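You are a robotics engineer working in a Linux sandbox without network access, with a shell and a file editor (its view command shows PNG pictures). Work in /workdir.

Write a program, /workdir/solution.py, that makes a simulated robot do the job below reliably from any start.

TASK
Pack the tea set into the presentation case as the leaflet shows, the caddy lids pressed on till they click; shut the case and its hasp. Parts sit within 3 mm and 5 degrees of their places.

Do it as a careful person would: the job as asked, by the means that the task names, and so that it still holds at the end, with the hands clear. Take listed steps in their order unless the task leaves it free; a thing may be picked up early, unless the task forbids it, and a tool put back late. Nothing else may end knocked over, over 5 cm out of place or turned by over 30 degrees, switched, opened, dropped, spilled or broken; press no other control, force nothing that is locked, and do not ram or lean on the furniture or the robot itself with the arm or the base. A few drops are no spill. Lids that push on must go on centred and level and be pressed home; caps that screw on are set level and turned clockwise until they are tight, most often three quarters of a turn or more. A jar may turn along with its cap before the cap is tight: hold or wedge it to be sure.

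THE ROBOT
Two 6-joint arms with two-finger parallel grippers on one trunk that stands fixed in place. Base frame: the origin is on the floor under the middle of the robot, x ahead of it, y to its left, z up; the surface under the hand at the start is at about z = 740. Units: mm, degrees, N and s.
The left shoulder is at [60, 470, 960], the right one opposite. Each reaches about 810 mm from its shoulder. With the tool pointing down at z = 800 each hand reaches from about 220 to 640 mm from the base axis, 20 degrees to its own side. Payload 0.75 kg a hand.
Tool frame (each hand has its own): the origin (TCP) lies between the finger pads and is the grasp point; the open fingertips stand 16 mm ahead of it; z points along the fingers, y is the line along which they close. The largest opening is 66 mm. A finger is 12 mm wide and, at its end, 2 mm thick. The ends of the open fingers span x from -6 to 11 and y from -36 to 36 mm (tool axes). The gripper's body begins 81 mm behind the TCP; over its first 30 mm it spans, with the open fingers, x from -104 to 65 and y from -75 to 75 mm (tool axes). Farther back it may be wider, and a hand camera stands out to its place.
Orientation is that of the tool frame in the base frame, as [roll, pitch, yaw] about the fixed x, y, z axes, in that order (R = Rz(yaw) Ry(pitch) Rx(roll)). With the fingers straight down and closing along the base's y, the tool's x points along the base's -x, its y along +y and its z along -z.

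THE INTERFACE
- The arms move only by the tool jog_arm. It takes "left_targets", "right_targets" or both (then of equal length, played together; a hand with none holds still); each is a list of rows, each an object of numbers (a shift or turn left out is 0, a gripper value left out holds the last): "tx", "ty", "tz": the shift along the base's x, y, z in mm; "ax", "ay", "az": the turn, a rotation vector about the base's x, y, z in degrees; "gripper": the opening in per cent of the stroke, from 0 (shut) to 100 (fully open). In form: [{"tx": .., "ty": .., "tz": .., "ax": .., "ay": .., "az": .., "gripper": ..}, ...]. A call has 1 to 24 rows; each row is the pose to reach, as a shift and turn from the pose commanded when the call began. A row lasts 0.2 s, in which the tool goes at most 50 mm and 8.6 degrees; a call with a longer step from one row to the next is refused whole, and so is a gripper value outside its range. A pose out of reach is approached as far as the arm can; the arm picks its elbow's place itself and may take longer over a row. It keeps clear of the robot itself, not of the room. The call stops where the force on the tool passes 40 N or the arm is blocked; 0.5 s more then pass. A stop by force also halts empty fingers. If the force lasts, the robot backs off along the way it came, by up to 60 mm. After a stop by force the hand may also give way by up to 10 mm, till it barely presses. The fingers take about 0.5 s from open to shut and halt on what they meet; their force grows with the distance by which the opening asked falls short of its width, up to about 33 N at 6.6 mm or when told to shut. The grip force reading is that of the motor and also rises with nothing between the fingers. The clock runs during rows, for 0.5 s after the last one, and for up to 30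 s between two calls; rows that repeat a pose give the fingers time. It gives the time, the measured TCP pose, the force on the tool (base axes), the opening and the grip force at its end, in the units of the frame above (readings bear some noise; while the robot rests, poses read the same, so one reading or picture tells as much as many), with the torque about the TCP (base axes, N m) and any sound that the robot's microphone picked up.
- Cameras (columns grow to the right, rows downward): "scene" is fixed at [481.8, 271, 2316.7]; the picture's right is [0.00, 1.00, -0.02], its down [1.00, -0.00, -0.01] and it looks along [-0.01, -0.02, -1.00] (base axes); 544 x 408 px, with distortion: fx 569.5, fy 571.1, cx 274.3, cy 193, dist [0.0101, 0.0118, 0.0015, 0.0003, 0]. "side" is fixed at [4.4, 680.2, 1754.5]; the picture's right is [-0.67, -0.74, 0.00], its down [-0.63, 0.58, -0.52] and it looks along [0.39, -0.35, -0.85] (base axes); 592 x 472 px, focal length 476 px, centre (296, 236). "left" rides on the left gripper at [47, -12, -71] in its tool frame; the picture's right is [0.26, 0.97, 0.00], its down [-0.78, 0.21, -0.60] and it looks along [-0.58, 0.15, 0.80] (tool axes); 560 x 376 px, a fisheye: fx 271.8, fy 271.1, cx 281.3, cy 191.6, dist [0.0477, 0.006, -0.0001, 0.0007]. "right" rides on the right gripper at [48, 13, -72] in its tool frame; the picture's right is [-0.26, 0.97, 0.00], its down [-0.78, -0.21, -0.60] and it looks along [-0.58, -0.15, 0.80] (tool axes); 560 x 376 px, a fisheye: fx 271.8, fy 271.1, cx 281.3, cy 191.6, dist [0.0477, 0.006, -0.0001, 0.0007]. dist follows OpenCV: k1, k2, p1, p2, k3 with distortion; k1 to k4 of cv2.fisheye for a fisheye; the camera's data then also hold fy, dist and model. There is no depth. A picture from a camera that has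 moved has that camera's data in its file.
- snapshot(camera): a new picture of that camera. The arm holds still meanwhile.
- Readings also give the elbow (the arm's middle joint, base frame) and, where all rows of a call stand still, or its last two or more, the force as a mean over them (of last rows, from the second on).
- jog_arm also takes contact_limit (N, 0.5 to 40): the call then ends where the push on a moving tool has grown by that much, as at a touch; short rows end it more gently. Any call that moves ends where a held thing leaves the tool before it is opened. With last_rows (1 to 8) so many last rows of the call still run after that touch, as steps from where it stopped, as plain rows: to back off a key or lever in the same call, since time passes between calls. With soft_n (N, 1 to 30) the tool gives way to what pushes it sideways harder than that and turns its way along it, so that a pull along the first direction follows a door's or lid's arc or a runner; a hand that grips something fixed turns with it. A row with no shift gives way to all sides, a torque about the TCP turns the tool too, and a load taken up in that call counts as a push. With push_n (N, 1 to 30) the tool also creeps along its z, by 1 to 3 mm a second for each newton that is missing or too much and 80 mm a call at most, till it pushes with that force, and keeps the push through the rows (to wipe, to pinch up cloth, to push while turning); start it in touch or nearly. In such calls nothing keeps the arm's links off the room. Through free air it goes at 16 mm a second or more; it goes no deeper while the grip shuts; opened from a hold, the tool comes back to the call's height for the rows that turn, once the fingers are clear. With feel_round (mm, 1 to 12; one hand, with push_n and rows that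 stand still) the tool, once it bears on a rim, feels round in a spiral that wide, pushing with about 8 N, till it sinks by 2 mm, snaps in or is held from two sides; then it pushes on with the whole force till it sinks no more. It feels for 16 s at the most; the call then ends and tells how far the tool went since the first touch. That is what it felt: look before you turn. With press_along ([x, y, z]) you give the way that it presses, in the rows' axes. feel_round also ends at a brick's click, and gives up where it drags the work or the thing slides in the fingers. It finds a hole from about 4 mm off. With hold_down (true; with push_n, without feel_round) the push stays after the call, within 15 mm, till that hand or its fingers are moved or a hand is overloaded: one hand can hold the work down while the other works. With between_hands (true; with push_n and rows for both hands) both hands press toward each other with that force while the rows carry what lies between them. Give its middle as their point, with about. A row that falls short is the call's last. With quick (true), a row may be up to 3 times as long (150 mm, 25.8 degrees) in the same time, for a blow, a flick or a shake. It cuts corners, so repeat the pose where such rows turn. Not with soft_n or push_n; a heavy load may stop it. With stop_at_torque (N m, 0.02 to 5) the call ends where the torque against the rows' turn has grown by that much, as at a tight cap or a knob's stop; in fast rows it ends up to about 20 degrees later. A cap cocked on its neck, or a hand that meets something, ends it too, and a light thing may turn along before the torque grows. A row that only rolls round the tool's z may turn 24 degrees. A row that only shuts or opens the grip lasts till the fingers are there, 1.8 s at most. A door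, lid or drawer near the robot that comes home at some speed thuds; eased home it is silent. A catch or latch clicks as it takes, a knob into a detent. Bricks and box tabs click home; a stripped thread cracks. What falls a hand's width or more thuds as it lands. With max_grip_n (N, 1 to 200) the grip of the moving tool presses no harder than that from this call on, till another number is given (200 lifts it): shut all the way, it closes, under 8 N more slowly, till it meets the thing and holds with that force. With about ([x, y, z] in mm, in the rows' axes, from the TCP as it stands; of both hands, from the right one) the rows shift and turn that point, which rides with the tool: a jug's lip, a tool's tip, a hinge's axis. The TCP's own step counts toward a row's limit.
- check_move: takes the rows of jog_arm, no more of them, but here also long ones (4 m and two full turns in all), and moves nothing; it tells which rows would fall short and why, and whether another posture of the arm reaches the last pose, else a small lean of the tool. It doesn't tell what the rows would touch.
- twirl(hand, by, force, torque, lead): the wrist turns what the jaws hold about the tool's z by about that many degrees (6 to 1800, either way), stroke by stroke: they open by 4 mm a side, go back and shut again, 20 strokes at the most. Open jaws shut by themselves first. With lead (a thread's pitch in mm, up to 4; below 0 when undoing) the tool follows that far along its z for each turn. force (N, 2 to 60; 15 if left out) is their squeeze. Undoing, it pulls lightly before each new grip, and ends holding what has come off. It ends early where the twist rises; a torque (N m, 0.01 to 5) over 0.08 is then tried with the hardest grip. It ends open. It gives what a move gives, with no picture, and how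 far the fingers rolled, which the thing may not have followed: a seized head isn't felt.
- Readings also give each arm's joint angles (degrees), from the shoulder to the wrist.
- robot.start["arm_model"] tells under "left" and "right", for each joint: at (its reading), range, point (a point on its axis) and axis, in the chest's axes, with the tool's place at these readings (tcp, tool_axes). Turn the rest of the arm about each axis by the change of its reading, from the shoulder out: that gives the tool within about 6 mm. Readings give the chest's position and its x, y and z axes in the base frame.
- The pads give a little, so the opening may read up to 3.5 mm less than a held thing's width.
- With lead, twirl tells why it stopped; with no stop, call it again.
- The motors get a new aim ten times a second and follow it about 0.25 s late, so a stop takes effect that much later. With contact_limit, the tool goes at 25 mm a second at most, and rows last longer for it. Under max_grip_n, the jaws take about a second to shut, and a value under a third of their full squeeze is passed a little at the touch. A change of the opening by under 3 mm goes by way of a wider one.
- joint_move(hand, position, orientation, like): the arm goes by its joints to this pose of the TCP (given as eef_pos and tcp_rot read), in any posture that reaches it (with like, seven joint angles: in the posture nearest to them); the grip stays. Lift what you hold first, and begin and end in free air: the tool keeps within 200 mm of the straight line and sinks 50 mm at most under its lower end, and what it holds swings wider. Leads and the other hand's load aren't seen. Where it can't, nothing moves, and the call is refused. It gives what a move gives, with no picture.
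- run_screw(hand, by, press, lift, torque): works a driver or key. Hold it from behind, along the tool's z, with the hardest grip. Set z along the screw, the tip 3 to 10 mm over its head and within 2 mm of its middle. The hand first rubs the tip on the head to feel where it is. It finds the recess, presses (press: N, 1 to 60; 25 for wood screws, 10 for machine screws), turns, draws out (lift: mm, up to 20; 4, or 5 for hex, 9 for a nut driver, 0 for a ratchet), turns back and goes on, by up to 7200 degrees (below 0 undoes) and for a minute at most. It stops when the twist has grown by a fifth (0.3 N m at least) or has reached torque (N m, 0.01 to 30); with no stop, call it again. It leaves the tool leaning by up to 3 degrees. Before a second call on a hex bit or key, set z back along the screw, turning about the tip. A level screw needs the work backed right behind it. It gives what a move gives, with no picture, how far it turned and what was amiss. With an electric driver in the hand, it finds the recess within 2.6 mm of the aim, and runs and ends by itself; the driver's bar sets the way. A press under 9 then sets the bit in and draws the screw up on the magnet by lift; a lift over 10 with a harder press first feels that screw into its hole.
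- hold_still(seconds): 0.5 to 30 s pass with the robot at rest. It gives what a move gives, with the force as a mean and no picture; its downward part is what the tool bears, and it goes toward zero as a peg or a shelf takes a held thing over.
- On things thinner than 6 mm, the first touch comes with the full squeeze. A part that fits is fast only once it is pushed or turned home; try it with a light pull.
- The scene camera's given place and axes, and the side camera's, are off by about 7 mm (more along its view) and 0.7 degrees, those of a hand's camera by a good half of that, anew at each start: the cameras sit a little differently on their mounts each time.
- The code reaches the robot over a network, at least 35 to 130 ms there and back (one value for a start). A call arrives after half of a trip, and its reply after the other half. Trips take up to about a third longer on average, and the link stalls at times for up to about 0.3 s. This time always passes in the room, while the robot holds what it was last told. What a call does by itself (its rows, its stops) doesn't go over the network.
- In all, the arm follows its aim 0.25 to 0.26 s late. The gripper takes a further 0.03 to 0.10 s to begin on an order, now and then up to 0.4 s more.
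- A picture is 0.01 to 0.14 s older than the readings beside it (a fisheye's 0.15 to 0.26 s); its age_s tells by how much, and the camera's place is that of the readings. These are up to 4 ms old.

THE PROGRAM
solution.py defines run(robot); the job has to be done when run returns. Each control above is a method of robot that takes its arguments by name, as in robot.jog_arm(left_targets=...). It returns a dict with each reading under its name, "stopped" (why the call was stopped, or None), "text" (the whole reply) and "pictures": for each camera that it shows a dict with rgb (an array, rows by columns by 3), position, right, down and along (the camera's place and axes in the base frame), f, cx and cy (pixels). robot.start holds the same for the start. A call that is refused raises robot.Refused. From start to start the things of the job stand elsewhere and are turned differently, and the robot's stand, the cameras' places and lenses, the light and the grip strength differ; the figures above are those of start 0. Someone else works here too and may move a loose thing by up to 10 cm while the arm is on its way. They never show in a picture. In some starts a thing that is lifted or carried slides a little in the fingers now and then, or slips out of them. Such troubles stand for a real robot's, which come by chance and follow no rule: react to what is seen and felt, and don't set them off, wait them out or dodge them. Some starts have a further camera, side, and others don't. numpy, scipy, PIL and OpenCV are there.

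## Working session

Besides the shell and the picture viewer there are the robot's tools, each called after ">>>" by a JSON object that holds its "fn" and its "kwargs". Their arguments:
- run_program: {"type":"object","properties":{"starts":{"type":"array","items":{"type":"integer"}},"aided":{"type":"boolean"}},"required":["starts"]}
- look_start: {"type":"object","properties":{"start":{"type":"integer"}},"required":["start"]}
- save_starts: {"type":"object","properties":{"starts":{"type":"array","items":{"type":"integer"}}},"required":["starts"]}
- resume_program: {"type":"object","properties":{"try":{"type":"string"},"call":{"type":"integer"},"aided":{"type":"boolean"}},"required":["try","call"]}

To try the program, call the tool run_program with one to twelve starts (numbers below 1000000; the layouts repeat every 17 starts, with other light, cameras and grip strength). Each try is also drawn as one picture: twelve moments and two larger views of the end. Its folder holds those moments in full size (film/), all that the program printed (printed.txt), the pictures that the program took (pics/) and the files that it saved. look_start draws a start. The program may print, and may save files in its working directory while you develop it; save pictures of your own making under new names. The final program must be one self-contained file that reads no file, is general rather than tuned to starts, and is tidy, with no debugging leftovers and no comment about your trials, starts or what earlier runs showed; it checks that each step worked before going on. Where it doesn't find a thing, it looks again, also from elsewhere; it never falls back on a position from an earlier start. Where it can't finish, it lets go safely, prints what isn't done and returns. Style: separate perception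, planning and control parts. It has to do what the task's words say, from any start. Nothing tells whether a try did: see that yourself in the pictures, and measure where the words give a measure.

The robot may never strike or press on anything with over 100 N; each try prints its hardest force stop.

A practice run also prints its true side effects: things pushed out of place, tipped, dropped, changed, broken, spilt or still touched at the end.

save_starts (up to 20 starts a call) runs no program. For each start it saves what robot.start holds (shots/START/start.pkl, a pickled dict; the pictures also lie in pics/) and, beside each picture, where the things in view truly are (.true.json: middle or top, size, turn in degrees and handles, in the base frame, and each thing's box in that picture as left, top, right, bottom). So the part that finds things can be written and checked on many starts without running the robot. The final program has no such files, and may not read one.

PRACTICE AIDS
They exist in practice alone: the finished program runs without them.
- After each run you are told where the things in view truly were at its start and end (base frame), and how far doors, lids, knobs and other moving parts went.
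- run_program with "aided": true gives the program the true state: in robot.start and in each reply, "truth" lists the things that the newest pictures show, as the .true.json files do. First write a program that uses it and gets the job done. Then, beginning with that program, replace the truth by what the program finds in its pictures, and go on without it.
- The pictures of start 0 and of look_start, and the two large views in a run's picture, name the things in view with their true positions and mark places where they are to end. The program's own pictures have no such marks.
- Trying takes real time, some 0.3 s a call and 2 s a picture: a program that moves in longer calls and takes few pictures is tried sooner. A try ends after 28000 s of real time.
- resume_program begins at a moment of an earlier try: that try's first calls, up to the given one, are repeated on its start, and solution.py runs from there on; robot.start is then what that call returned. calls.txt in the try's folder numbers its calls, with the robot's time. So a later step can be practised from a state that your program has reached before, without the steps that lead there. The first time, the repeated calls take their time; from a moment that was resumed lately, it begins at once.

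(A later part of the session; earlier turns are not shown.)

```bash
cd /workdir && cat src/a_base.py src/b_arm.py src/e_turned.py
```

```text
import math
import time

import cv2
import numpy as np
from scipy.optimize import linear_sum_assignment
from scipy.spatial.transform import Rotation

cv2.setNumThreads(1)

# ======================================================================
# Geometry: poses are 4x4 matrices in mm; angles are degrees
# ======================================================================

UP = np.array([0.0, 0.0, 1.0])


def vec(*values):
    return np.array(values, float)


def unit(v):
    return v / (np.linalg.norm(v, axis=-1, keepdims=True) + 1e-12)


def norm(v):
    return float(np.linalg.norm(v))


def wrap(angle):
    return (angle + 180.0) % 360.0 - 180.0


def heading(v):
    return math.degrees(math.atan2(v[1], v[0]))


def bearing(angle):
    return vec(math.cos(math.radians(angle)), math.sin(math.radians(angle)), 0.0)


def angle_between(a, b):
    return math.degrees(math.atan2(norm(np.cross(a, b)), float(np.dot(a, b))))


def turn(rotvec):
    """Rotation matrix of a rotation vector in degrees."""
    return cv2.Rodrigues(np.radians(np.asarray(rotvec, float)))[0]


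def turn_of(R):
    return Rotation.from_matrix(R).as_rotvec(degrees=True)


def turn_z(angle):
    return turn([0.0, 0.0, angle])


def turn_onto(a, b):
    """The least rotation that takes direction a to direction b."""
    axis = np.cross(a, b)
    if norm(axis) < 1e-9:
        return np.eye(3) if np.dot(a, b) > 0 else turn(180 * unit(np.cross(a, a[[1, 2, 0]] + [0.1, 0, 0])))
    return turn(unit(axis) * angle_between(a, b))


def pose(p=(0.0, 0.0, 0.0), R=None):
    T = np.eye(4)
    T[:3, 3] = p
    if R is not None:
        T[:3, :3] = R
    return T


def inverse(T):
    return pose(-T[:3, :3].T @ T[:3, 3], T[:3, :3].T)


def apply(T, points):
    return np.asarray(points, float) @ T[:3, :3].T + T[:3, 3]


def shifted(T, shift):
    return pose(T[:3, 3] + shift, T[:3, :3])


def turned_about(T, point, R):
    return pose(point + R @ (T[:3, 3] - point), R @ T[:3, :3])


def difference(goal, T):
    """Shift and rotation vector, in the base's axes, that take T to goal."""
    return np.r_[goal[:3, 3] - T[:3, 3], turn_of(goal[:3, :3] @ T[:3, :3].T)]


def moved(T, step):
    return pose(T[:3, 3] + step[:3], turn(step[3:]) @ T[:3, :3])


def tool_axes(azimuth, lean=0.0, roll=0.0):
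    """Tool pointing down, its fingers leaning toward the azimuth, then rolled about its own z."""
    return turn_z(azimuth) @ turn([0.0, -lean, 0.0]) @ np.diag([-1.0, 1.0, -1.0]) @ turn_z(roll)


# ======================================================================
# Cameras
# ======================================================================

class Lens:
    """Maps between pixels and directions in a camera's own axes."""

    def __init__(self, picture):
        self.f = vec(picture['f'], picture.get('fy', picture['f']))
        self.c = vec(picture['cx'], picture['cy']) - 0.5
        self.fisheye = picture.get('model') == 'fisheye'
        self.k = np.r_[picture.get('dist', np.zeros(5)), np.zeros(5)][:5]
        self.height, self.width = picture['rgb'].shape[:2]

    def _bend(self, theta):
        t = theta * theta
        k = self.k
        return 1 + t * (k[0] + t * (k[1] + t * (k[2] + t * k[3])))

    def _distort(self, x, y):
        k1, k2, p1, p2, k3 = self.k
        r = np.minimum(x * x + y * y, 4.0)
        g = 1 + r * (k1 + r * (k2 + r * k3))
        return (x * g + 2 * p1 * x * y + p2 * (r + 2 * x * x),
                y * g + p1 * (r + 2 * y * y) + 2 * p2 * x * y)

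    def project(self, P):
        x, y, z = P[..., 0], P[..., 1], P[..., 2]
        if self.fisheye:
            r = np.hypot(x, y) + 1e-9
            theta = np.arctan2(r, z)
            s = theta * self._bend(theta) / r
            u, v = x * s, y * s
        else:
            z = np.maximum(z, 1.0)
            u, v = self._distort(x / z, y / z)
        return np.stack([u, v], -1) * self.f + self.c

    def rays(self, pixels):
        q = (np.asarray(pixels, float) - self.c) / self.f
        u, v = q[..., 0], q[..., 1]
        if self.fisheye:
            r = np.hypot(u, v) + 1e-9
            theta = r
            for _ in range(12):
                theta = r / self._bend(theta)
            s = np.sin(theta) / r
            return np.stack([u * s, v * s, np.cos(theta)], -1)
        x, y = u, v
        for _ in range(8):
            a, b = self._distort(x, y)
            x, y = x + u - a, y + v - b
        return unit(np.stack([x, y, np.ones_like(x)], -1))


def camera_pose(picture):
    axes = np.array([picture['right'], picture['down'], picture['along']], float).T
    return pose(picture['position'], Rotation.from_matrix(axes).as_matrix())


def read_pose(reading, side):
    R = Rotation.from_euler('xyz', reading[side + '_tcp_rot'], degrees=True).as_matrix()
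    return pose(reading[side + '_eef_pos'], R)

# ======================================================================
# The arm's geometry
# ======================================================================

SIDES = ('left', 'right')
REAL_JOINTS = [0, 1, 3, 4, 5, 6]


def spin(axis, angles):
    """Rotation matrices about the y (1) or z (2) axis for an array of angles."""
    c, s = np.cos(np.radians(angles)), np.sin(np.radians(angles))
    R = np.zeros(np.shape(angles) + (3, 3))
    i, j = (axis + 1) % 3, (axis + 2) % 3
    R[..., axis, axis] = 1.0
    R[..., i, i], R[..., i, j], R[..., j, i], R[..., j, j] = c, -s, s, c
    return R


class Linkage:
    """Kinematics of one arm. Its angles are waist, shoulder, elbow, forearm roll, wrist pitch and tool roll."""

    def __init__(self, start, side):
        model = start['arm_model'][side]
        point, at = np.array(model['point'], float), np.array(model['at'], float)
        self.side = side
        self.shoulder = point[1] + np.round(np.array(start['chest position'], float) / 5) * 5
        upper = point[3] - point[1]
        self.upper = norm(upper)
        self.bend = angle_between(upper, UP) * np.sign(upper[0]) - at[1]
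        self.fore = norm(point[5] - point[3])
        self.hand = norm(np.array(model['tcp']) - point[5])
        mirror = np.sign(model['axis'][0][2])
        self.signs = vec(mirror, 1, 1, mirror, 1, mirror)
        self.limits = np.sort(np.array(model['range'], float)[REAL_JOINTS] * self.signs[:, None], 1)

    def angles(self, reading):
        return np.array(reading[self.side + '_joint angles'], float)[REAL_JOINTS] * self.signs

    def frames(self, a):
        """Elbow, wrist, the forearm's axes and the tool's pose."""
        waist = spin(2, a[..., 0])
        elbow = self.shoulder + (waist @ spin(1, a[..., 1] + self.bend))[..., 2] * self.upper
        fore = waist @ spin(1, a[..., 1] + a[..., 2]) @ spin(2, a[..., 3])
        wrist = elbow + fore[..., 2] * self.fore
        T = np.zeros(a.shape[:-1] + (4, 4))
        T[..., :3, :3] = fore @ spin(1, a[..., 4]) @ spin(2, a[..., 5])
        T[..., :3, 3] = wrist + T[..., :3, 2] * self.hand
        T[..., 3, 3] = 1.0
        return elbow, wrist, fore, T

    def tool(self, a):
        return self.frames(a)[3]

    def loads(self, a):
        """How gravity loads each joint, in units of what it bears with its link level."""
        elbow, _, fore, T = self.frames(a)
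        across = spin(2, a[..., 0])[..., 1]
        hand = np.cross(T[..., :3, 2], -UP)
        forearm = np.cross(fore[..., 2], -UP) + 0.4 * hand
        upper = np.cross(unit(elbow - self.shoulder), -UP) + 0.7 * forearm
        moments = [0 * hand, upper * across, forearm * across, hand * fore[..., 2], hand * fore[..., 1], 0 * hand]
        return np.stack(moments, -1).sum(-2)

    def solve(self, T):
        """Angles for the poses, and how many millimetres of reach or degrees of travel each leaves to spare."""
        d = T[..., :3, 3] - T[..., :3, 2] * self.hand - self.shoulder
        out, span = np.hypot(d[..., 0], d[..., 1]), np.linalg.norm(d, axis=-1)
        u, f = self.upper, self.fore
        lift = np.degrees(np.arccos(np.clip((u * u + span ** 2 - f * f) / (2 * u * span), -1, 1)))
        fold = np.degrees(np.arccos(np.clip((span ** 2 - u * u - f * f) / (2 * u * f), -1, 1)))
        waist = np.degrees(np.arctan2(d[..., 1], d[..., 0]))
        shoulder = np.degrees(np.arctan2(out, d[..., 2])) - lift - self.bend
        elbow = fold + self.bend
        W = np.swapaxes(spin(2, waist) @ spin(1, shoulder + elbow), -1, -2) @ T[..., :3, :3]
        a = np.stack([waist, shoulder, elbow,
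                      np.degrees(np.arctan2(W[..., 1, 2], W[..., 0, 2])),
                      np.degrees(np.arccos(np.clip(W[..., 2, 2], -1, 1))),
                      np.degrees(np.arctan2(W[..., 2, 1], -W[..., 2, 0]))], -1)
        travel = np.minimum(a - self.limits[:, 0], self.limits[:, 1] - a)
        spare = np.minimum.reduce([u + f - span, 1.5 * travel.min(-1), a[..., 4] - 6.0,
                                   110.0 - np.abs(a[..., 3])])
        return a, spare

    def azimuth(self, point):
        return heading(point - self.shoulder)

    def distance(self, point):
        return norm((point - self.shoulder)[:2])


# ======================================================================
# Shapes: the parts of the tea set. A part's frame lies in the middle of its foot, z along its axis.
# ======================================================================

CHINA, STEEL, WOOD, KNOB = bits(GREY), bits(GREY, DARK) | MIRROR, bits(BROWN), bits(NAVY, CLOTH)
RED_PAINT, GREEN_PAINT = bits(RED, RUST, BROWN), bits(GREEN, OLIVE)


class Turned:
    """A round part.

    profile: (radius, height, materials from there up) of its outside; rings: (radius, height, change of colour, kind)
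    of further edges; tilts: how it can come to rest; grip: (height, depth in the fingers) at which it is held;
    holds: (shift along x, azimuth) of the ways to hold it.
    """
    round, holds = True, [(0.0, azimuth) for azimuth in range(0, 360, 15)]

    def __init__(self, name, profile, rings, tilts, grip):
        self.name, self.rings, self.tilts, self.grip = name, rings, tilts, grip
        self.profile = np.array([row[:2] for row in profile], float)
        self.skins = np.array([row[2] for row in profile])
        self.radius, self.height = self.profile.max(0)
        self.span = self.radius
        self.width = 2 * float(self.radius_at(grip[0]))
        self.middle = vec(0, 0, self.height / 2)
        a = (np.arange(36) + 0.5) * 2 * np.pi / 36
        self.radial = np.c_[np.cos(a), np.sin(a), 0 * a]
        self.body = (self.profile[:, None, :1] * self.radial[::2] + self.profile[:, None, 1:] * UP).reshape(-1, 3)
        self.hulls, self.core = [self.body], self

    def radius_at(self, heights):
        return np.interp(heights, self.profile[:, 1], self.profile[:, 0], left=0.0, right=0.0)

    def distance(self, points):
        h = points[..., 2]
        side = np.hypot(points[..., 0], points[..., 1]) - np.interp(h, self.profile[:, 1], self.profile[:, 0])
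        end = np.maximum(-h, h - self.height)
        return np.hypot(np.maximum(side, 0), np.maximum(end, 0)) + np.minimum(np.maximum(side, end), 0)

    def pierced(self, eye, points, front_only):
        """Whether the lines of sight to the points run through the part."""
        d = unit(points - eye)
        level = (self.profile[:, 1] - points[:, 2:]) / np.where(np.abs(d[:, 2:]) < 1e-3, 1e-3, d[:, 2:])
        nearest = -np.sum(points[:, :2] * d[:, :2], 1) / (np.sum(d[:, :2] ** 2, 1) + 1e-9)
        t = np.c_[level, nearest[:, None] * vec(0.15, 0.5, 1.0)]
        q = points[:, None] + t[..., None] * d[:, None]
        limit = np.c_[np.broadcast_to(self.profile[:, 0], level.shape), self.radius_at(q[:, -3:, 2])]
        inside = np.hypot(q[..., 0], q[..., 1]) < limit - 0.06
        return np.any(inside & (t < -0.3) if front_only else inside, 1)

    def silhouette(self, eye):
        r, h = self.profile.T
        count = len(self.radial)
        radial = np.tile(self.radial, (len(r), 1))
        points = np.repeat(r, count)[:, None] * radial + np.repeat(h, count)[:, None] * UP
        pieces = [Edges(points, np.c_[-radial[:, 1], radial[:, 0], radial[:, 2]], radial, ANY_CHANGE,
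                        np.repeat(self.skins | np.roll(self.skins, 1) * (h > 0), count))
                  [(np.repeat(r, count) > 16.8) | (np.arange(len(points)) % 2 == 0)]]
        away, toward = math.hypot(eye[0], eye[1]) + 1e-6, math.atan2(eye[1], eye[0])
        for k in np.flatnonzero(np.diff(h) > 2.5):
            cosine = (r[k] + (eye[2] - h[k]) * (r[k + 1] - r[k]) / (h[k + 1] - h[k])) / away
            for sign in (1, -1) if abs(cosine) < 1 else ():
                out = bearing(math.degrees(toward + sign * math.acos(cosine)))
                a, b = r[k] * out + h[k] * UP, r[k + 1] * out + h[k + 1] * UP
                seen = math.sqrt(max(norm(b - a) ** 2 - float((b - a) @ unit(a - eye)) ** 2, 0.0))
                if seen > 2.1:
                    pieces.append(Edges.line(a, b, out, ANY_CHANGE, round(seen / 4), self.skins[k]))
        edges = Edges.join(pieces)
        edges = edges[~self.pierced(eye, edges.point, False)]
        outward = unit(np.cross(edges.tangent, edges.point - eye))
        from_axis = edges.point - UP * np.clip(edges.point[:, 2:], 1.0, self.height - 1.0)
        sign = np.sign(np.sum(outward * from_axis, 1))
        return Edges(edges.point, edges.tangent, outward * sign[:, None], ANY_CHANGE, edges.inside)

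    def outline(self, eye):
        pieces = [self.silhouette(eye)]
        for radius, height, change, kind in self.rings:
            ring = Edges.circle(height * UP, radius, change, 28)
            if kind == 'mouth':
                opening = ring.point + (eye - ring.point) * (self.height - height) / max(eye[2] - height, 1e-3)
                clear = np.hypot(opening[:, 0], opening[:, 1]) < self.profile[-1, 0] - 1.5
                pieces.append(ring[clear & (eye[2] > height + 15)])
            elif kind == 'knob':
                pieces.append(ball_edges(eye, height * UP, radius, change))
            else:
                facing = np.sum(ring.outward * unit(eye - ring.point), 1) > 0.25
                keep = facing & ~self.pierced(eye, ring.point, True) & ((eye[2] > height + 2) | (kind == 'band'))
                pieces.append(Edges(ring.point, ring.tangent, -UP, change)[keep])
        return Edges.join(pieces)


def ball_edges(eye, centre, radius, change):
    """The outline of a ball on a lid, as far as the lid does not hide it."""
    edges = Edges.circle(np.zeros(3), radius, change, 12).placed(pose(centre, turn_onto(UP, unit(eye - centre))))
    return edges[(edges.point[:, 2] > centre[2] - 0.6 * radius) & (eye[2] > centre[2])]


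class Teapot(Turned):
    """A round body with a spout toward -x and a handle toward +x; these are (x, height, radius) along their middles."""
    round, holds = False, [(0.0, end + azimuth) for end in (0, 180) for azimuth in range(-30, 31, 15)]
    TUBES = (np.array([(-32, 19.5, 5.4), (-41, 23, 5.0), (-46, 33, 4.3), (-49, 41, 3.9), (-55, 46.5, 3.6)]),
             np.array([(29, 38.5, 3.2), (38, 40, 3.2), (46, 35, 3.2), (48.6, 27, 3.2), (46, 19, 3.2), (39, 15, 3.2),
                       (32, 14, 3.2)]))
    TUBE_BOX = (vec(-58.0, -5.5, 11.0), vec(52.0, 5.5, 49.0))

    def __init__(self, *args):
        super().__init__(*args)
        self.hulls, self.span, self.core = [self.body, box_points(*self.TUBE_BOX)], 58.0, Turned(*args)

    def distance(self, points):
        return np.minimum(super().distance(points), box_distance(points, *self.TUBE_BOX))

    def tubes(self, eye):
        pieces = []
        for tube in self.TUBES:
            knots = np.insert(tube, 1, 0.0, 1)
            samples = np.concatenate([knots[:-1] + t * np.diff(knots, axis=0) for t in (0.25, 0.75)])
            along = np.tile(unit(np.diff(knots[:, :3], axis=0)), (2, 1))
            across = unit(np.cross(along, samples[:, :3] - eye))
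            pieces += [Edges(samples[:, :3] + side * samples[:, 3:], along, side, ANY_CHANGE, CHINA)
                       for side in (across, -across)]
        tubes = Edges.join(pieces)
        return tubes[~self.pierced(eye, tubes.point, False)]

    def outline(self, eye):
        return Edges.join([super().outline(eye), self.tubes(eye)])


class Scoop:
    """A trough along x, open at both ends."""
    name, round, tilts, grip = 'scoop', False, (0,), (9.0, 12.0)
    holds = [(x, azimuth) for x in (0.0, -8.0, 8.0, -16.0, 16.0) for azimuth in (0, 180)]
    half_length, radius, inner, height, foot = 55.0, 12.8, 10.3, 10.0, 6.0
    width, span, middle = 2 * radius, 56.0, vec(0, 0, height / 2)

    def __init__(self):
        self.box = vec(-self.half_length, -self.radius, 0.0), vec(self.half_length, self.radius, self.height)
        self.body = np.array([(x, sign * y, z) for x in np.linspace(-1, 1, 23) * self.half_length for sign in (1, -1)
                              for y, z in ((self.foot, 0.0), (11.0, 3.5), (self.radius, self.height))])
        self.hulls, self.core = [self.body], self

    def distance(self, points):
        return box_distance(points, *self.box)

    def outline(self, eye):
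        pieces = []
        for sign in (1, -1):
            for y, change in ((self.radius, -BRIGHTER), (self.inner, BRIGHTER)):
                end = vec(self.half_length - 3, sign * y, self.height)
                pieces.append(Edges.line(end * vec(-1, 1, 1), end, vec(0, sign, 0), change, 16))
            end = vec(sign * self.half_length, self.foot, 2.0)
            pieces.append(Edges.line(end * vec(1, -1, 1), end, vec(sign, 0, 0), ANY_CHANGE, 6))
        return Edges.join(pieces)


def caddy(name, paint, change):
    return Turned(name, [(20.8, 0, paint | MIRROR), (21.0, 44, paint | MIRROR), (19.5, 44.1, STEEL), (19.3, 56.5, STEEL), (18.2, 58, STEEL)],
                  [(18.4, 58, ANY_CHANGE, 'rim'), (21.0, 43.4, change, 'band')], (0, 90), (37.0, 8.0))


def caddy_lid(name, paint):
    return Turned(name, [(21.2, 0, paint), (21.4, 13.1, paint), (20.7, 14, paint)],
                  [(21.0, 13.6, ANY_CHANGE, 'rim')], (0,), (7.5, 11.0))


TEAPOT = Teapot('teapot', [(r, h, CHINA) for r, h in ((20, 0), (26.7, 7), (29.8, 14), (30, 22), (30, 30), (28.9, 38),
                                                       (23, 44), (23, 50))],
                [(19.5, 50, BRIGHTER, 'mouth'), (23, 50, ANY_CHANGE, 'rim')], (0,), (32.0, 12.0))
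PITCHER = Turned('pitcher', [(r, h, CHINA) for r, h in ((17.7, 0), (17.7, 3), (25.6, 10.9), (25.8, 49), (25.8, 50))],
                 [(22.8, 50, BRIGHTER, 'mouth'), (25.9, 49.6, ANY_CHANGE, 'rim')], (0, 90, 180), (38.0, 8.0))
INFUSER = Turned('infuser', [(r, h, STEEL) for r, h in ((14, 0), (16.9, 3), (17.1, 30.6), (22.8, 30.7), (23, 33))],
                 [(15.7, 33, BRIGHTER, 'mouth'), (23, 33, ANY_CHANGE, 'rim')], (0, 80, 90, 180), (32.0, 11.0))
SIEVE = Turned('sieve', [(r, h, CHINA) for r, h in ((18, 0), (21.5, 7), (27.2, 12), (28.1, 18), (28, 19))],
               [(25.4, 19, BRIGHTER, 'mouth'), (28, 18.6, ANY_CHANGE, 'rim')], (0, 180), (16.0, 9.0))
POT_LID = Turned('teapot lid', [(14, 0, CHINA), (14, 7, CHINA), (22.7, 7.1, CHINA), (23.1, 8.9, CHINA),
                                (5, 14, KNOB), (6.5, 19.5, KNOB), (4.5, 23.5, KNOB)],
                 [(6.0, 19.0, -BLUER, 'knob')], (0, 38), (19.5, 12.0))
RED_CADDY, GREEN_CADDY = caddy('red caddy', RED_PAINT, REDDER), caddy('green caddy', GREEN_PAINT, vec(-0.6, 1, -0.4))
RED_LID, GREEN_LID = caddy_lid('red lid', RED_PAINT), caddy_lid('green lid', GREEN_PAINT)
SAUCER = Turned('saucer', [(27.6, 0, WOOD), (28.1, 13.2, WOOD), (27.9, 13.8, WOOD)],
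                [(14.9, 4.8, ANY_CHANGE, 'mouth'), (28, 13.5, ANY_CHANGE, 'rim')], (0,), (10.0, 12.0))
CUP = Turned('cup', [(r, h, CHINA) for r, h in ((12.3, 0), (12.3, 3), (16.5, 7.1), (20.8, 14), (22.9, 23), (25, 33.5),
                                                (24.9, 34))],
             [(23.1, 34, BRIGHTER, 'mouth'), (25, 33.6, ANY_CHANGE, 'rim')], (0, 63, 180), (32.5, 7.0))
SCOOP = Scoop()

TEA_SET = {TEAPOT: 1, PITCHER: 1, INFUSER: 1, SIEVE: 1, POT_LID: 1, RED_CADDY: 1, GREEN_CADDY: 1, RED_LID: 1,
           GREEN_LID: 1, SAUCER: 4, CUP: 4, SCOOP: 1}


class Part:
    """One thing of the set, at a pose; merit tells how well the pictures bore that out; place is where it is packed."""

    def __init__(self, shape, T, merit=0.0):
        self.shape, self.T, self.merit, self.place = shape, T, merit, None

    @property
    def middle(self):
        return apply(self.T, self.shape.middle)

    @property
    def tilt(self):
        return angle_between(self.T[:3, 2], UP)

    def hulls(self):
        return [apply(self.T, hull) for hull in self.shape.hulls]
```

```bash
cd /workdir && cat src/f_layout.py src/i_world.py src/j_track.py
```

```text
# ======================================================================
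# Perception: the table, the boards and the case in the overhead picture
# ======================================================================

class Chart:
    """A grid on a level plane over the table."""
    low, cell, shape = vec(120.0, -1000.0), 4.0, (230, 500)

    def __init__(self, view, height):
        self.view, self.height = view, height
        self.points = self.point(np.moveaxis(np.indices(self.shape), 0, -1))
        self.labels = sample(view.labels, view.project(self.points), GREY, cv2.INTER_NEAREST)

    def point(self, index):
        xy = self.low + self.cell * np.asarray(index)
        return np.concatenate([xy, np.full(xy.shape[:-1] + (1,), self.height)], -1)

    def stencil(self, centre, size, shapes):
        """Paints convex shapes, given as (points, label), as they would show in a square of the chart."""
        canvas = np.full((2 * size + 1,) * 2, TABLE, np.uint8)
        eye = self.view.eye
        for points, label in shapes:
            flat = eye + (points - eye) * ((self.height - eye[2]) / (points[:, 2] - eye[2]))[:, None]
            cells = np.round((flat - centre)[:, 1::-1] / self.cell + size).astype(np.int32)
            cv2.fillConvexPoly(canvas, cv2.convexHull(cells), int(label))
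        return canvas

    def search(self, near, reach, yaws, size, shapes, worth):
        """The pose near a point at which the shapes agree best; worth[painted label] scores each seen label."""
        reach = int(reach / self.cell)
        index = np.round((near[:2] - self.low) / self.cell).astype(int)
        centre = self.point(index)
        margin = size + reach
        seen = np.pad(self.labels, margin, constant_values=GREY)[
            index[0]:index[0] + 2 * margin + 1, index[1]:index[1] + 2 * margin + 1]
        gain = {label: np.float32([scores.get(k, 0.0) for k in range(CLOTH + 1)])[seen]
                for label, scores in worth.items()}
        best = (-np.inf, None)
        for yaw in yaws:
            T = pose([centre[0], centre[1], TABLE_Z], turn_z(yaw))
            painted = self.stencil(centre, size, shapes(T))
            total = sum(cv2.matchTemplate(gain[label], np.float32(painted == label), cv2.TM_CCORR) for label in gain)
            shift = np.array(np.unravel_index(total.argmax(), total.shape)) - reach
            if total.max() > best[0]:
                best = (total.max(), shifted(T, np.r_[shift * self.cell, 0.0]))
        return best[1], best[0] * self.cell ** 2

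    def densest(self, mask, width):
        density = cv2.GaussianBlur(np.float32(mask), (0, 0), width / self.cell)
        return self.point(np.unravel_index(density.argmax(), self.shape))


def spot_case(view, yaws, lid_angles):
    """The case's rough pose and the angle of its lid, from among those given, in an overhead view; or None."""
    chart = Chart(view, TABLE_Z + INSERT_TOP)

    def shapes(T, lid_angle):
        lid = T @ lid_pose(lid_angle)
        painted = [(apply(T, box_points(*CASE_BOX)), NAVY),
                   (apply(T, box_points(vec(*-CASE_INNER, INSERT_TOP), vec(*CASE_INNER, INSERT_TOP))), LINING),
                   (apply(lid, box_points(*LID_BOX)), NAVY)]
        if apply(inverse(lid), view.eye)[2] < CASE_TOP:
            painted.append((apply(lid, box_points(vec(*-CASE_INNER, CASE_TOP), vec(*CASE_INNER, CASE_TOP))), BAMBOO))
        return painted

    outside = {TABLE: -1.0, BOARD: -0.5}
    worth = {NAVY: {NAVY: 1.0, LINING: -1.0, **outside}, LINING: {LINING: 1.0, NAVY: -1.0, **outside},
             BAMBOO: {LINING: 0.5, NAVY: 0.5, **outside}}
    near = chart.densest(cv2.erode(np.uint8(among(chart.labels, (LINING, NAVY))), np.ones((5, 5))), 90.0)
    fits = []
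    for angle in lid_angles:
        T, score = chart.search(near, 160.0, yaws, 85, lambda T: shapes(T, angle), worth)
        T, score = chart.search(T[:3, 3], 24.0, heading(T[:3, 0]) + np.arange(-7, 8), 85, lambda T: shapes(T, angle), worth)
        fits.append((score, T, angle))
    say('   case seen', [(round(f[0]), f[2]) for f in fits])  #DEV
    score, T, angle = max(fits, key=lambda fit: fit[0])
    return (T, angle) if score > 15000 else None


def spot_boards(view):
    """Rough poses of the wooden boards in an overhead view, the left one first."""
    chart = Chart(view, TABLE_Z + BOARD_THICK)
    corners = box_points(vec(*-BOARD_HALF, BOARD_THICK), vec(*BOARD_HALF, BOARD_THICK))
    wood = cv2.erode(np.uint8(chart.labels == BOARD), np.ones((5, 5)))
    boards = []
    for _ in range(2):
        near, yaws = chart.densest(wood, 80.0), np.arange(-40, 41, 4)
        for reach in (100.0, 16.0):
            T, score = chart.search(near, reach, yaws, 60, lambda T: [(apply(T, corners), BOARD)],
                                    {BOARD: {BOARD: 1.0, TABLE: -2.0}})
            near, yaws = T[:3, 3], heading(T[:3, 0]) + np.arange(-3, 3.1, 0.5)
        wood[np.all(np.abs(apply(inverse(T), chart.points)[..., :2]) < BOARD_HALF + 60, -1)] = 0
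        if score > 15000:
            boards.append(T)
    return sorted(boards, key=lambda T: -T[1, 3])


def spot_leaflet(view):
    """The corners of the largest bright, grey patch on the table in an overhead view, or None."""
    chart = Chart(view, TABLE_Z)
    brightness = sample(view.image @ np.float32(BRIGHTER), view.project(chart.points))
    table = np.median(brightness[chart.labels == TABLE])
    paper = np.uint8((chart.labels == GREY) & (brightness > 1.35 * table) & (chart.points[..., 0] > 550))
    paper = cv2.morphologyEx(cv2.morphologyEx(paper, cv2.MORPH_CLOSE, np.ones((3, 3))), cv2.MORPH_OPEN, np.ones((3, 3)))
    contours = cv2.findContours(paper, cv2.RETR_EXTERNAL, cv2.CHAIN_APPROX_SIMPLE)[0]
    hulls = [cv2.convexHull(contour) for contour in contours]
    hulls = [hull for hull in hulls if cv2.contourArea(hull) * chart.cell ** 2 > 25000]
    if not hulls:
        return None
    return chart.point(cv2.approxPolyDP(max(hulls, key=cv2.contourArea), 2.0, True)[:, 0, ::-1])

# ======================================================================
# Perception: what stands where
# ======================================================================

class Solid:
    """An obstacle: a distance function in the frame T, and points that enclose it."""

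    def __init__(self, T, distance, points):
        self.to_own, self.distance = inverse(T), distance
        points = apply(T, points)
        self.low, self.high = points.min(0), points.max(0)


def block(low, high, T=np.eye(4)):
    low, high = vec(*low), vec(*high)
    return Solid(T, lambda points: box_distance(points, low, high), box_points(low, high))


def leaning_board(corners):
    """The leaflet as an obstacle: it stands on the near side of its outline and leans back."""
    along = np.roll(corners, -1, 0) - corners
    normals = unit(np.cross(along, UP))
    normals *= np.sign(np.sum(normals * (corners - corners.mean(0)), 1))[:, None]
    normals[:, 2] = 0.3 * np.maximum(-normals[:, 0], 0.0)
    offsets = np.sum(normals * corners, 1) + 10.0
    return Solid(pose(), lambda points: np.max(points @ normals.T - offsets, -1),
                 np.vstack([corners - 20.0, corners + vec(20, 20, 320)]))


class World:
    """The case, the boards, the leaflet and the parts, as far as they have been seen."""

    def __init__(self, calibration):
        self.calibration = calibration
        self.board_names, self.leaflet, self.parts, self.unknown = [], None, [], []
        self.lid_angle, self.lid_touched, self.hasp_shut = LID_OPEN, False, False
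        self.middle = None

    @property
    def case(self):
        return self.calibration.landmark('case')

    @property
    def lid(self):
        return self.case @ lid_pose(self.lid_angle)

    @property
    def boards(self):
        return [self.calibration.landmark(name) for name in self.board_names]

    def landmarks(self):
        return {name: self.calibration.landmark(name) for name in ['case'] + self.board_names}

    def behind_case(self, eye, points, margin=0.0):
        """Whether the lid, or for points beside it the case's lower half, stands in the line of sight."""
        return crosses_box(self.lid, LID_BOX, eye, points, margin) | (
            crosses_box(self.case, CASE_BOX, eye, points, margin) & ~self.over_case(points, 1.0))

    def landmark_outline(self, name, eye):
        """The edges of a landmark, in its own frame, that the case leaves in sight."""
        if name == 'case' and not self.lid_angle:
            return shut_case_outline(eye)
        edges = (case_outline if name == 'case' else board_outline)(eye)
        T = self.calibration.landmark(name)
        return edges[~self.behind_case(apply(T, eye), apply(T, edges.point), 2.5)]

    def survey_from_above(self, view):
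        """Finds the case, the boards and the leaflet afresh in an overhead view."""
        yaws, lid_angles = np.arange(0, 360, 8), [LID_OPEN]
        if self.lid_touched:
            yaws, lid_angles = heading(self.case[:3, 0]) + np.arange(-32, 33, 8), [0.0, 45.0, 60.0, 75.0, 88.0, LID_OPEN]
        seen, boards = spot_case(view, yaws, lid_angles), spot_boards(view)
        if not seen or len(boards) < 2:
            return False
        case, self.lid_angle = seen
        before, self.board_names = self.landmarks() if self.board_names else {}, ['left board', 'right board']
        for name, T in zip(['case'] + self.board_names, [case] + boards):
            self.calibration.set_landmark(name, T)
        self.follow(before)
        self.leaflet = spot_leaflet(view) if self.leaflet is None or not self.parts else self.leaflet
        self.middle = (boards[0][:3, 3] + boards[1][:3, 3]) / 2
        return True

    def in_work_area(self, points):
        offset = points - self.middle
        inside = (offset[..., 0] > -TABLE_NEAR - 3) & (offset[..., 0] < 400) & (offset[..., 1] > -595) & (offset[..., 1] < 575)
        if self.leaflet is not None:
            inside &= leaning_board(self.leaflet).distance(points) > 0
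        return inside

    def over_case(self, points, margin=0.0):
        return np.all(np.abs(apply(inverse(self.case), points)[..., :2]) < CASE_HALF + margin, -1)

    def ground(self, points):
        """The height of what lies under the points: the table, a board or the case's insert."""
        height = np.full(np.shape(points)[:-1], TABLE_Z)
        for T in self.boards:
            height[np.all(np.abs(apply(inverse(T), points)[..., :2]) < BOARD_HALF, -1)] += BOARD_THICK
        return np.where(self.over_case(points), TABLE_Z + INSERT_TOP, height)

    def dropped(self, shape, T):
        """The pose at which the shape, lowered straight, meets the ground."""
        points = apply(T, shape.body)
        return shifted(T, UP * np.max(self.ground(points) - points[:, 2]))

    def follow(self, before):
        """Parts go along with the landmark that bears them; before has the landmarks' earlier poses."""
        for name, T in before.items():
            change, half = self.calibration.landmark(name) @ inverse(T), CASE_HALF if name == 'case' else BOARD_HALF
            for part in self.parts:
                if np.all(np.abs(apply(inverse(T), part.middle)[:2]) < half):
                    part.T = change @ part.T

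    def packed(self, place):
        return next((part for part in self.parts if part.place is place), None)

    def beneath(self, place):
        """The packed parts on which the one at this place stands."""
        return [self.packed(place.base)] + self.beneath(place.base) if place and place.base else []

    def target_at(self, place):
        """The target at a place; where the part stands on another, it goes halfway toward that one's middle."""
        T = self.case @ place.T
        if place.base:
            off = apply(self.packed(place.base).T, UP * place.base.shape.height) - T[:3, 3]
            T = shifted(T, off * vec(1, 1, 0) * (1.0 if place.shape in (RED_LID, GREEN_LID) else 0.5))
        return Target(T, place)

    def judge(self, part):
        """Keeps a part as packed only if it sits at its place."""
        T, goal = part.T, self.case @ part.place.T
        off = part.middle - apply(goal, part.shape.middle)
        turned = 0.0 if part.shape.round else abs(wrap(2 * (heading(T[:3, 0]) - heading(goal[:3, 0])))) / 2
        say('   judged', off, 'tilt %.1f turned %.1f' % (part.tilt, turned))  #DEV
        if norm(off[:2]) > 2.6 or off[2] > 3.0 or max(part.tilt, turned) > 4.5:
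            part.place = None
        else:
            part.T = pose([*(part.middle[:2]), goal[2, 3]], turn_z(heading(T[:3, 0])))

    def missing(self):
        """The shape of each part of the set that has not been found."""
        return [shape for shape, count in TEA_SET.items()
                for _ in range(count - sum(part.shape is shape for part in self.parts))]

    def case_hulls(self):
        return [apply(self.case, box_points(*CASE_BOX, 6)), apply(self.lid, box_points(*LID_BOX, 6))]

    def covers(self):
        """Convex things that may hide the landmarks."""
        return [hull for part in self.parts for hull in part.hulls()]

    def case_solids(self, T=None):
        """The case's lower half and its lid, as it stands or at the pose T."""
        T = self.case if T is None else T
        return [Solid(T, case_distance, box_points(*CASE_BOX)),
                Solid(T @ lid_pose(self.lid_angle), lid_distance, np.vstack([box_points(*LID_BOX), box_points(*HASP_BOX)]))]

    def part_solids(self, but=()):
        return [Solid(part.T, part.shape.distance, np.vstack(part.shape.hulls)) for part in self.parts if part not in but] + [
            block(spot - vec(28, 28, 7), spot + vec(28, 28, 52)) for spot in self.unknown]

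    def grounds(self, case=None):
        """What parts stand on: the table, the boards and the case's lower half."""
        return [block((self.middle[0] - TABLE_NEAR - 15, -1500, 0), (1500, 1500, TABLE_Z)), self.case_solids(case)[0]] + [
            Solid(T, board_distance, box_points(vec(*-BOARD_HALF, 0), vec(*BOARD_HALF, BOARD_THICK))) for T in self.boards]

    def furniture(self):
        """The robot's stand, the wall shelf and the linen at the table's right end, and the leaflet."""
        x, y = self.middle[:2]
        solids = [block((-300, -700, 0), (176, 700, 872)), block((x - 305, -1500, 1240), (1500, y - 690, 2000)),
                  block((x - 200, -1500, 0), (1500, y - 600, TABLE_Z + 35))]
        return solids + ([] if self.leaflet is None else [leaning_board(self.leaflet)])

    def obstacles(self, but=()):
        return self.furniture() + self.case_solids()[1:] + self.part_solids(but)

    def solids(self, but=()):
        return self.grounds() + self.obstacles(but)

    def hidden_at(self, view, point, but=()):
        """The pixels in which something may hide a part at the point."""
        mask = np.zeros_like(view.hidden)
        case, lid = self.case_hulls()
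        if not self.over_case(point, 10.0):
            ahead = point + np.linspace(0, 1, 40)[:, None] * (view.eye - point)
            for solid, hull in zip(self.case_solids(), (case, lid)):
                if solid.distance(apply(solid.to_own, ahead)).min() < 30.0 and self.behind(view, point, solid):
                    paint_hull(mask, view, hull)
        sight = unit(point - view.eye)
        for part in self.parts:
            offset = part.middle - point
            if part not in but and offset @ sight < -5.0 and norm(np.cross(offset, sight)) < 100.0:
                for hull in part.hulls():
                    paint_hull(mask, view, hull)
        return grown(mask, 2) | view.hidden

    @staticmethod
    def behind(view, point, solid):
        """Whether the way from the point to the camera leads toward the solid."""
        here, nearer = solid.distance(apply(solid.to_own, [point, point + 20.0 * unit(view.eye - point)]))
        return nearer < here + 3.0


# ======================================================================
# Perception: a known part in one close view
# ======================================================================

def disc(reach, step):
    """Level shifts up to the reach."""
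    axis = np.arange(-(reach // step), reach // step + 1) * step
    shifts = np.stack(np.meshgrid(axis, axis, [0.0]), -1).reshape(-1, 3)
    return shifts[np.linalg.norm(shifts, axis=1) <= reach]


class Sunk:
    """A shape as it shows when it stands so deep in something."""

    def __init__(self, shape, depth):
        self.shape, self.depth, self.middle, self.core = shape, depth, shape.middle, self

    def outline(self, eye):
        edges = self.shape.outline(eye)
        return edges[edges.point[:, 2] > self.depth]


def see_again(world, view, part, reach=14.0):
    """The part as the view shows it, within reach of where it was and resting as it did."""
    shape, shifts = part.shape, disc(reach, 1.5)
    sights = [(view, world.hidden_at(view, part.middle, [part]))]
    turns = [0.0] if shape is not SCOOP and abs(part.T[2, 2]) > 0.9 else [0.0, -9.0, 9.0]
    prior = spread(8, 8, 0.7, 0.02, 0.02, 10) if abs(part.T[2, 2]) > 0.9999 else LYING_TILTED
    starts = []
    for angle in turns:
        T = turned_about(part.T, part.middle, turn_z(angle))
        starts.append((shifted(T, shifts[contrast(shape.core, T, sights, shifts).argmax()]), prior))
    return best_rest(shape, starts, sights)


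def see_packed(world, view, part, place):
    """The part as the view shows it at its place, or caught on the way there."""
    sights = [(view, world.hidden_at(view, apply(part.T, UP * part.shape.height), [part] + world.beneath(place)))]
    shifts, best = disc(6.0, 1.5), Part(part.shape, part.T)
    for lift in np.linspace(0.0, place.entry, 2 + int(place.entry / 9.0)):
        shape, T = Sunk(part.shape, place.entry + 1.0 - lift), shifted(part.T, UP * lift)
        T = shifted(T, shifts[contrast(shape, T, sights, shifts).argmax()] * (lift > 0))
        seen = best_rest(shape, [(T, spread(4, 4, 3, 5, 5, 6))], sights)
        if seen.merit > best.merit + 0.04:
            best = Part(part.shape, seen.T, seen.merit)
    return best


def see_in_hand(view, tool, shape, hold):
    """The part as the view shows it between the fingers; hold is the pose that it should have in the tool's frame."""
    T, sights = tool @ hold, [(view, view.hidden)]
    pad = apply(T, UP * shape.grip[0])
    at_pad = np.kron(np.eye(2), tool[:3, :3].T)
    at_pad[:3, 3:] = tool[:3, :3].T @ np.radians(np.cross(np.eye(3), pad - T[:3, 3])).T
    prior = at_pad.T @ spread(2, 0.6, 2, 2, 5, 3) @ at_pad
    best = Part(shape, T, 0.4)
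    for shift in (0.0, 2.0, -2.0):
        fit = refine(shape.outline, sights, shifted(T, shift * T[:3, 2]), prior, (6, 4, 3, 2), T)
        if fit.support > best.merit + 0.02 * abs(shift):
            best = Part(shape, fit.T, fit.support)
    shifts, least = disc(9.0, 1.5)[:, [0, 2, 1]] @ tool[:3, :3].T, best.merit + 0.15
    for angle in sorted(range(-84, 85, 12), key=abs):
        if best.merit > SURE:
            break
        start = turned_about(T, pad, turn(angle * tool[:3, 1]))
        start = shifted(start, shifts[contrast(shape, start, sights, shifts).argmax()])
        fit = refine(shape.outline, sights, start, prior, (9, 6, 4, 3, 2))
        if fit.support > max(best.merit, least):
            best = Part(shape, fit.T, fit.support)
    return best


def see_hasp(world, view):
    """The hasp's angle as the view shows it, and its shift from where it should be; or None."""
    brass = np.uint8((view.image @ np.float32(YELLOWER) > 0.2 * view.image[..., 1] + 2.0) & (view.hidden == 0))
    contours = cv2.findContours(brass, cv2.RETR_EXTERNAL, cv2.CHAIN_APPROX_SIMPLE)[0]
    patches = [np.float32(cv2.convexHull(contour)[:, 0]) for contour in contours if cv2.contourArea(contour) > 300]
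    best = (0.5, None)
    for angle in range(-40, 91, 2):
        corners = apply(world.case @ hasp_pose(world.lid_angle, angle), HASP_PLATE)
        plate, middle = np.float32(view.project(corners)), corners.mean(0)
        for patch in patches:
            here, there = centroid(plate), centroid(patch)
            shift = (view.rays(there) - view.rays(here)) * norm(middle - view.eye)
            common = cv2.intersectConvexConvex(plate + np.float32(there - here), patch)[0]
            merit = common / (cv2.contourArea(plate) + cv2.contourArea(patch) - common) - 0.02 * norm(shift)
            if merit > best[0]:
                best = (merit, (angle, shift))
    say('   hasp', best)  #DEV
    return best[1]


def centroid(polygon):
    moments = cv2.moments(polygon)
    return vec(moments['m10'], moments['m01']) / (moments['m00'] + 1e-9)
```

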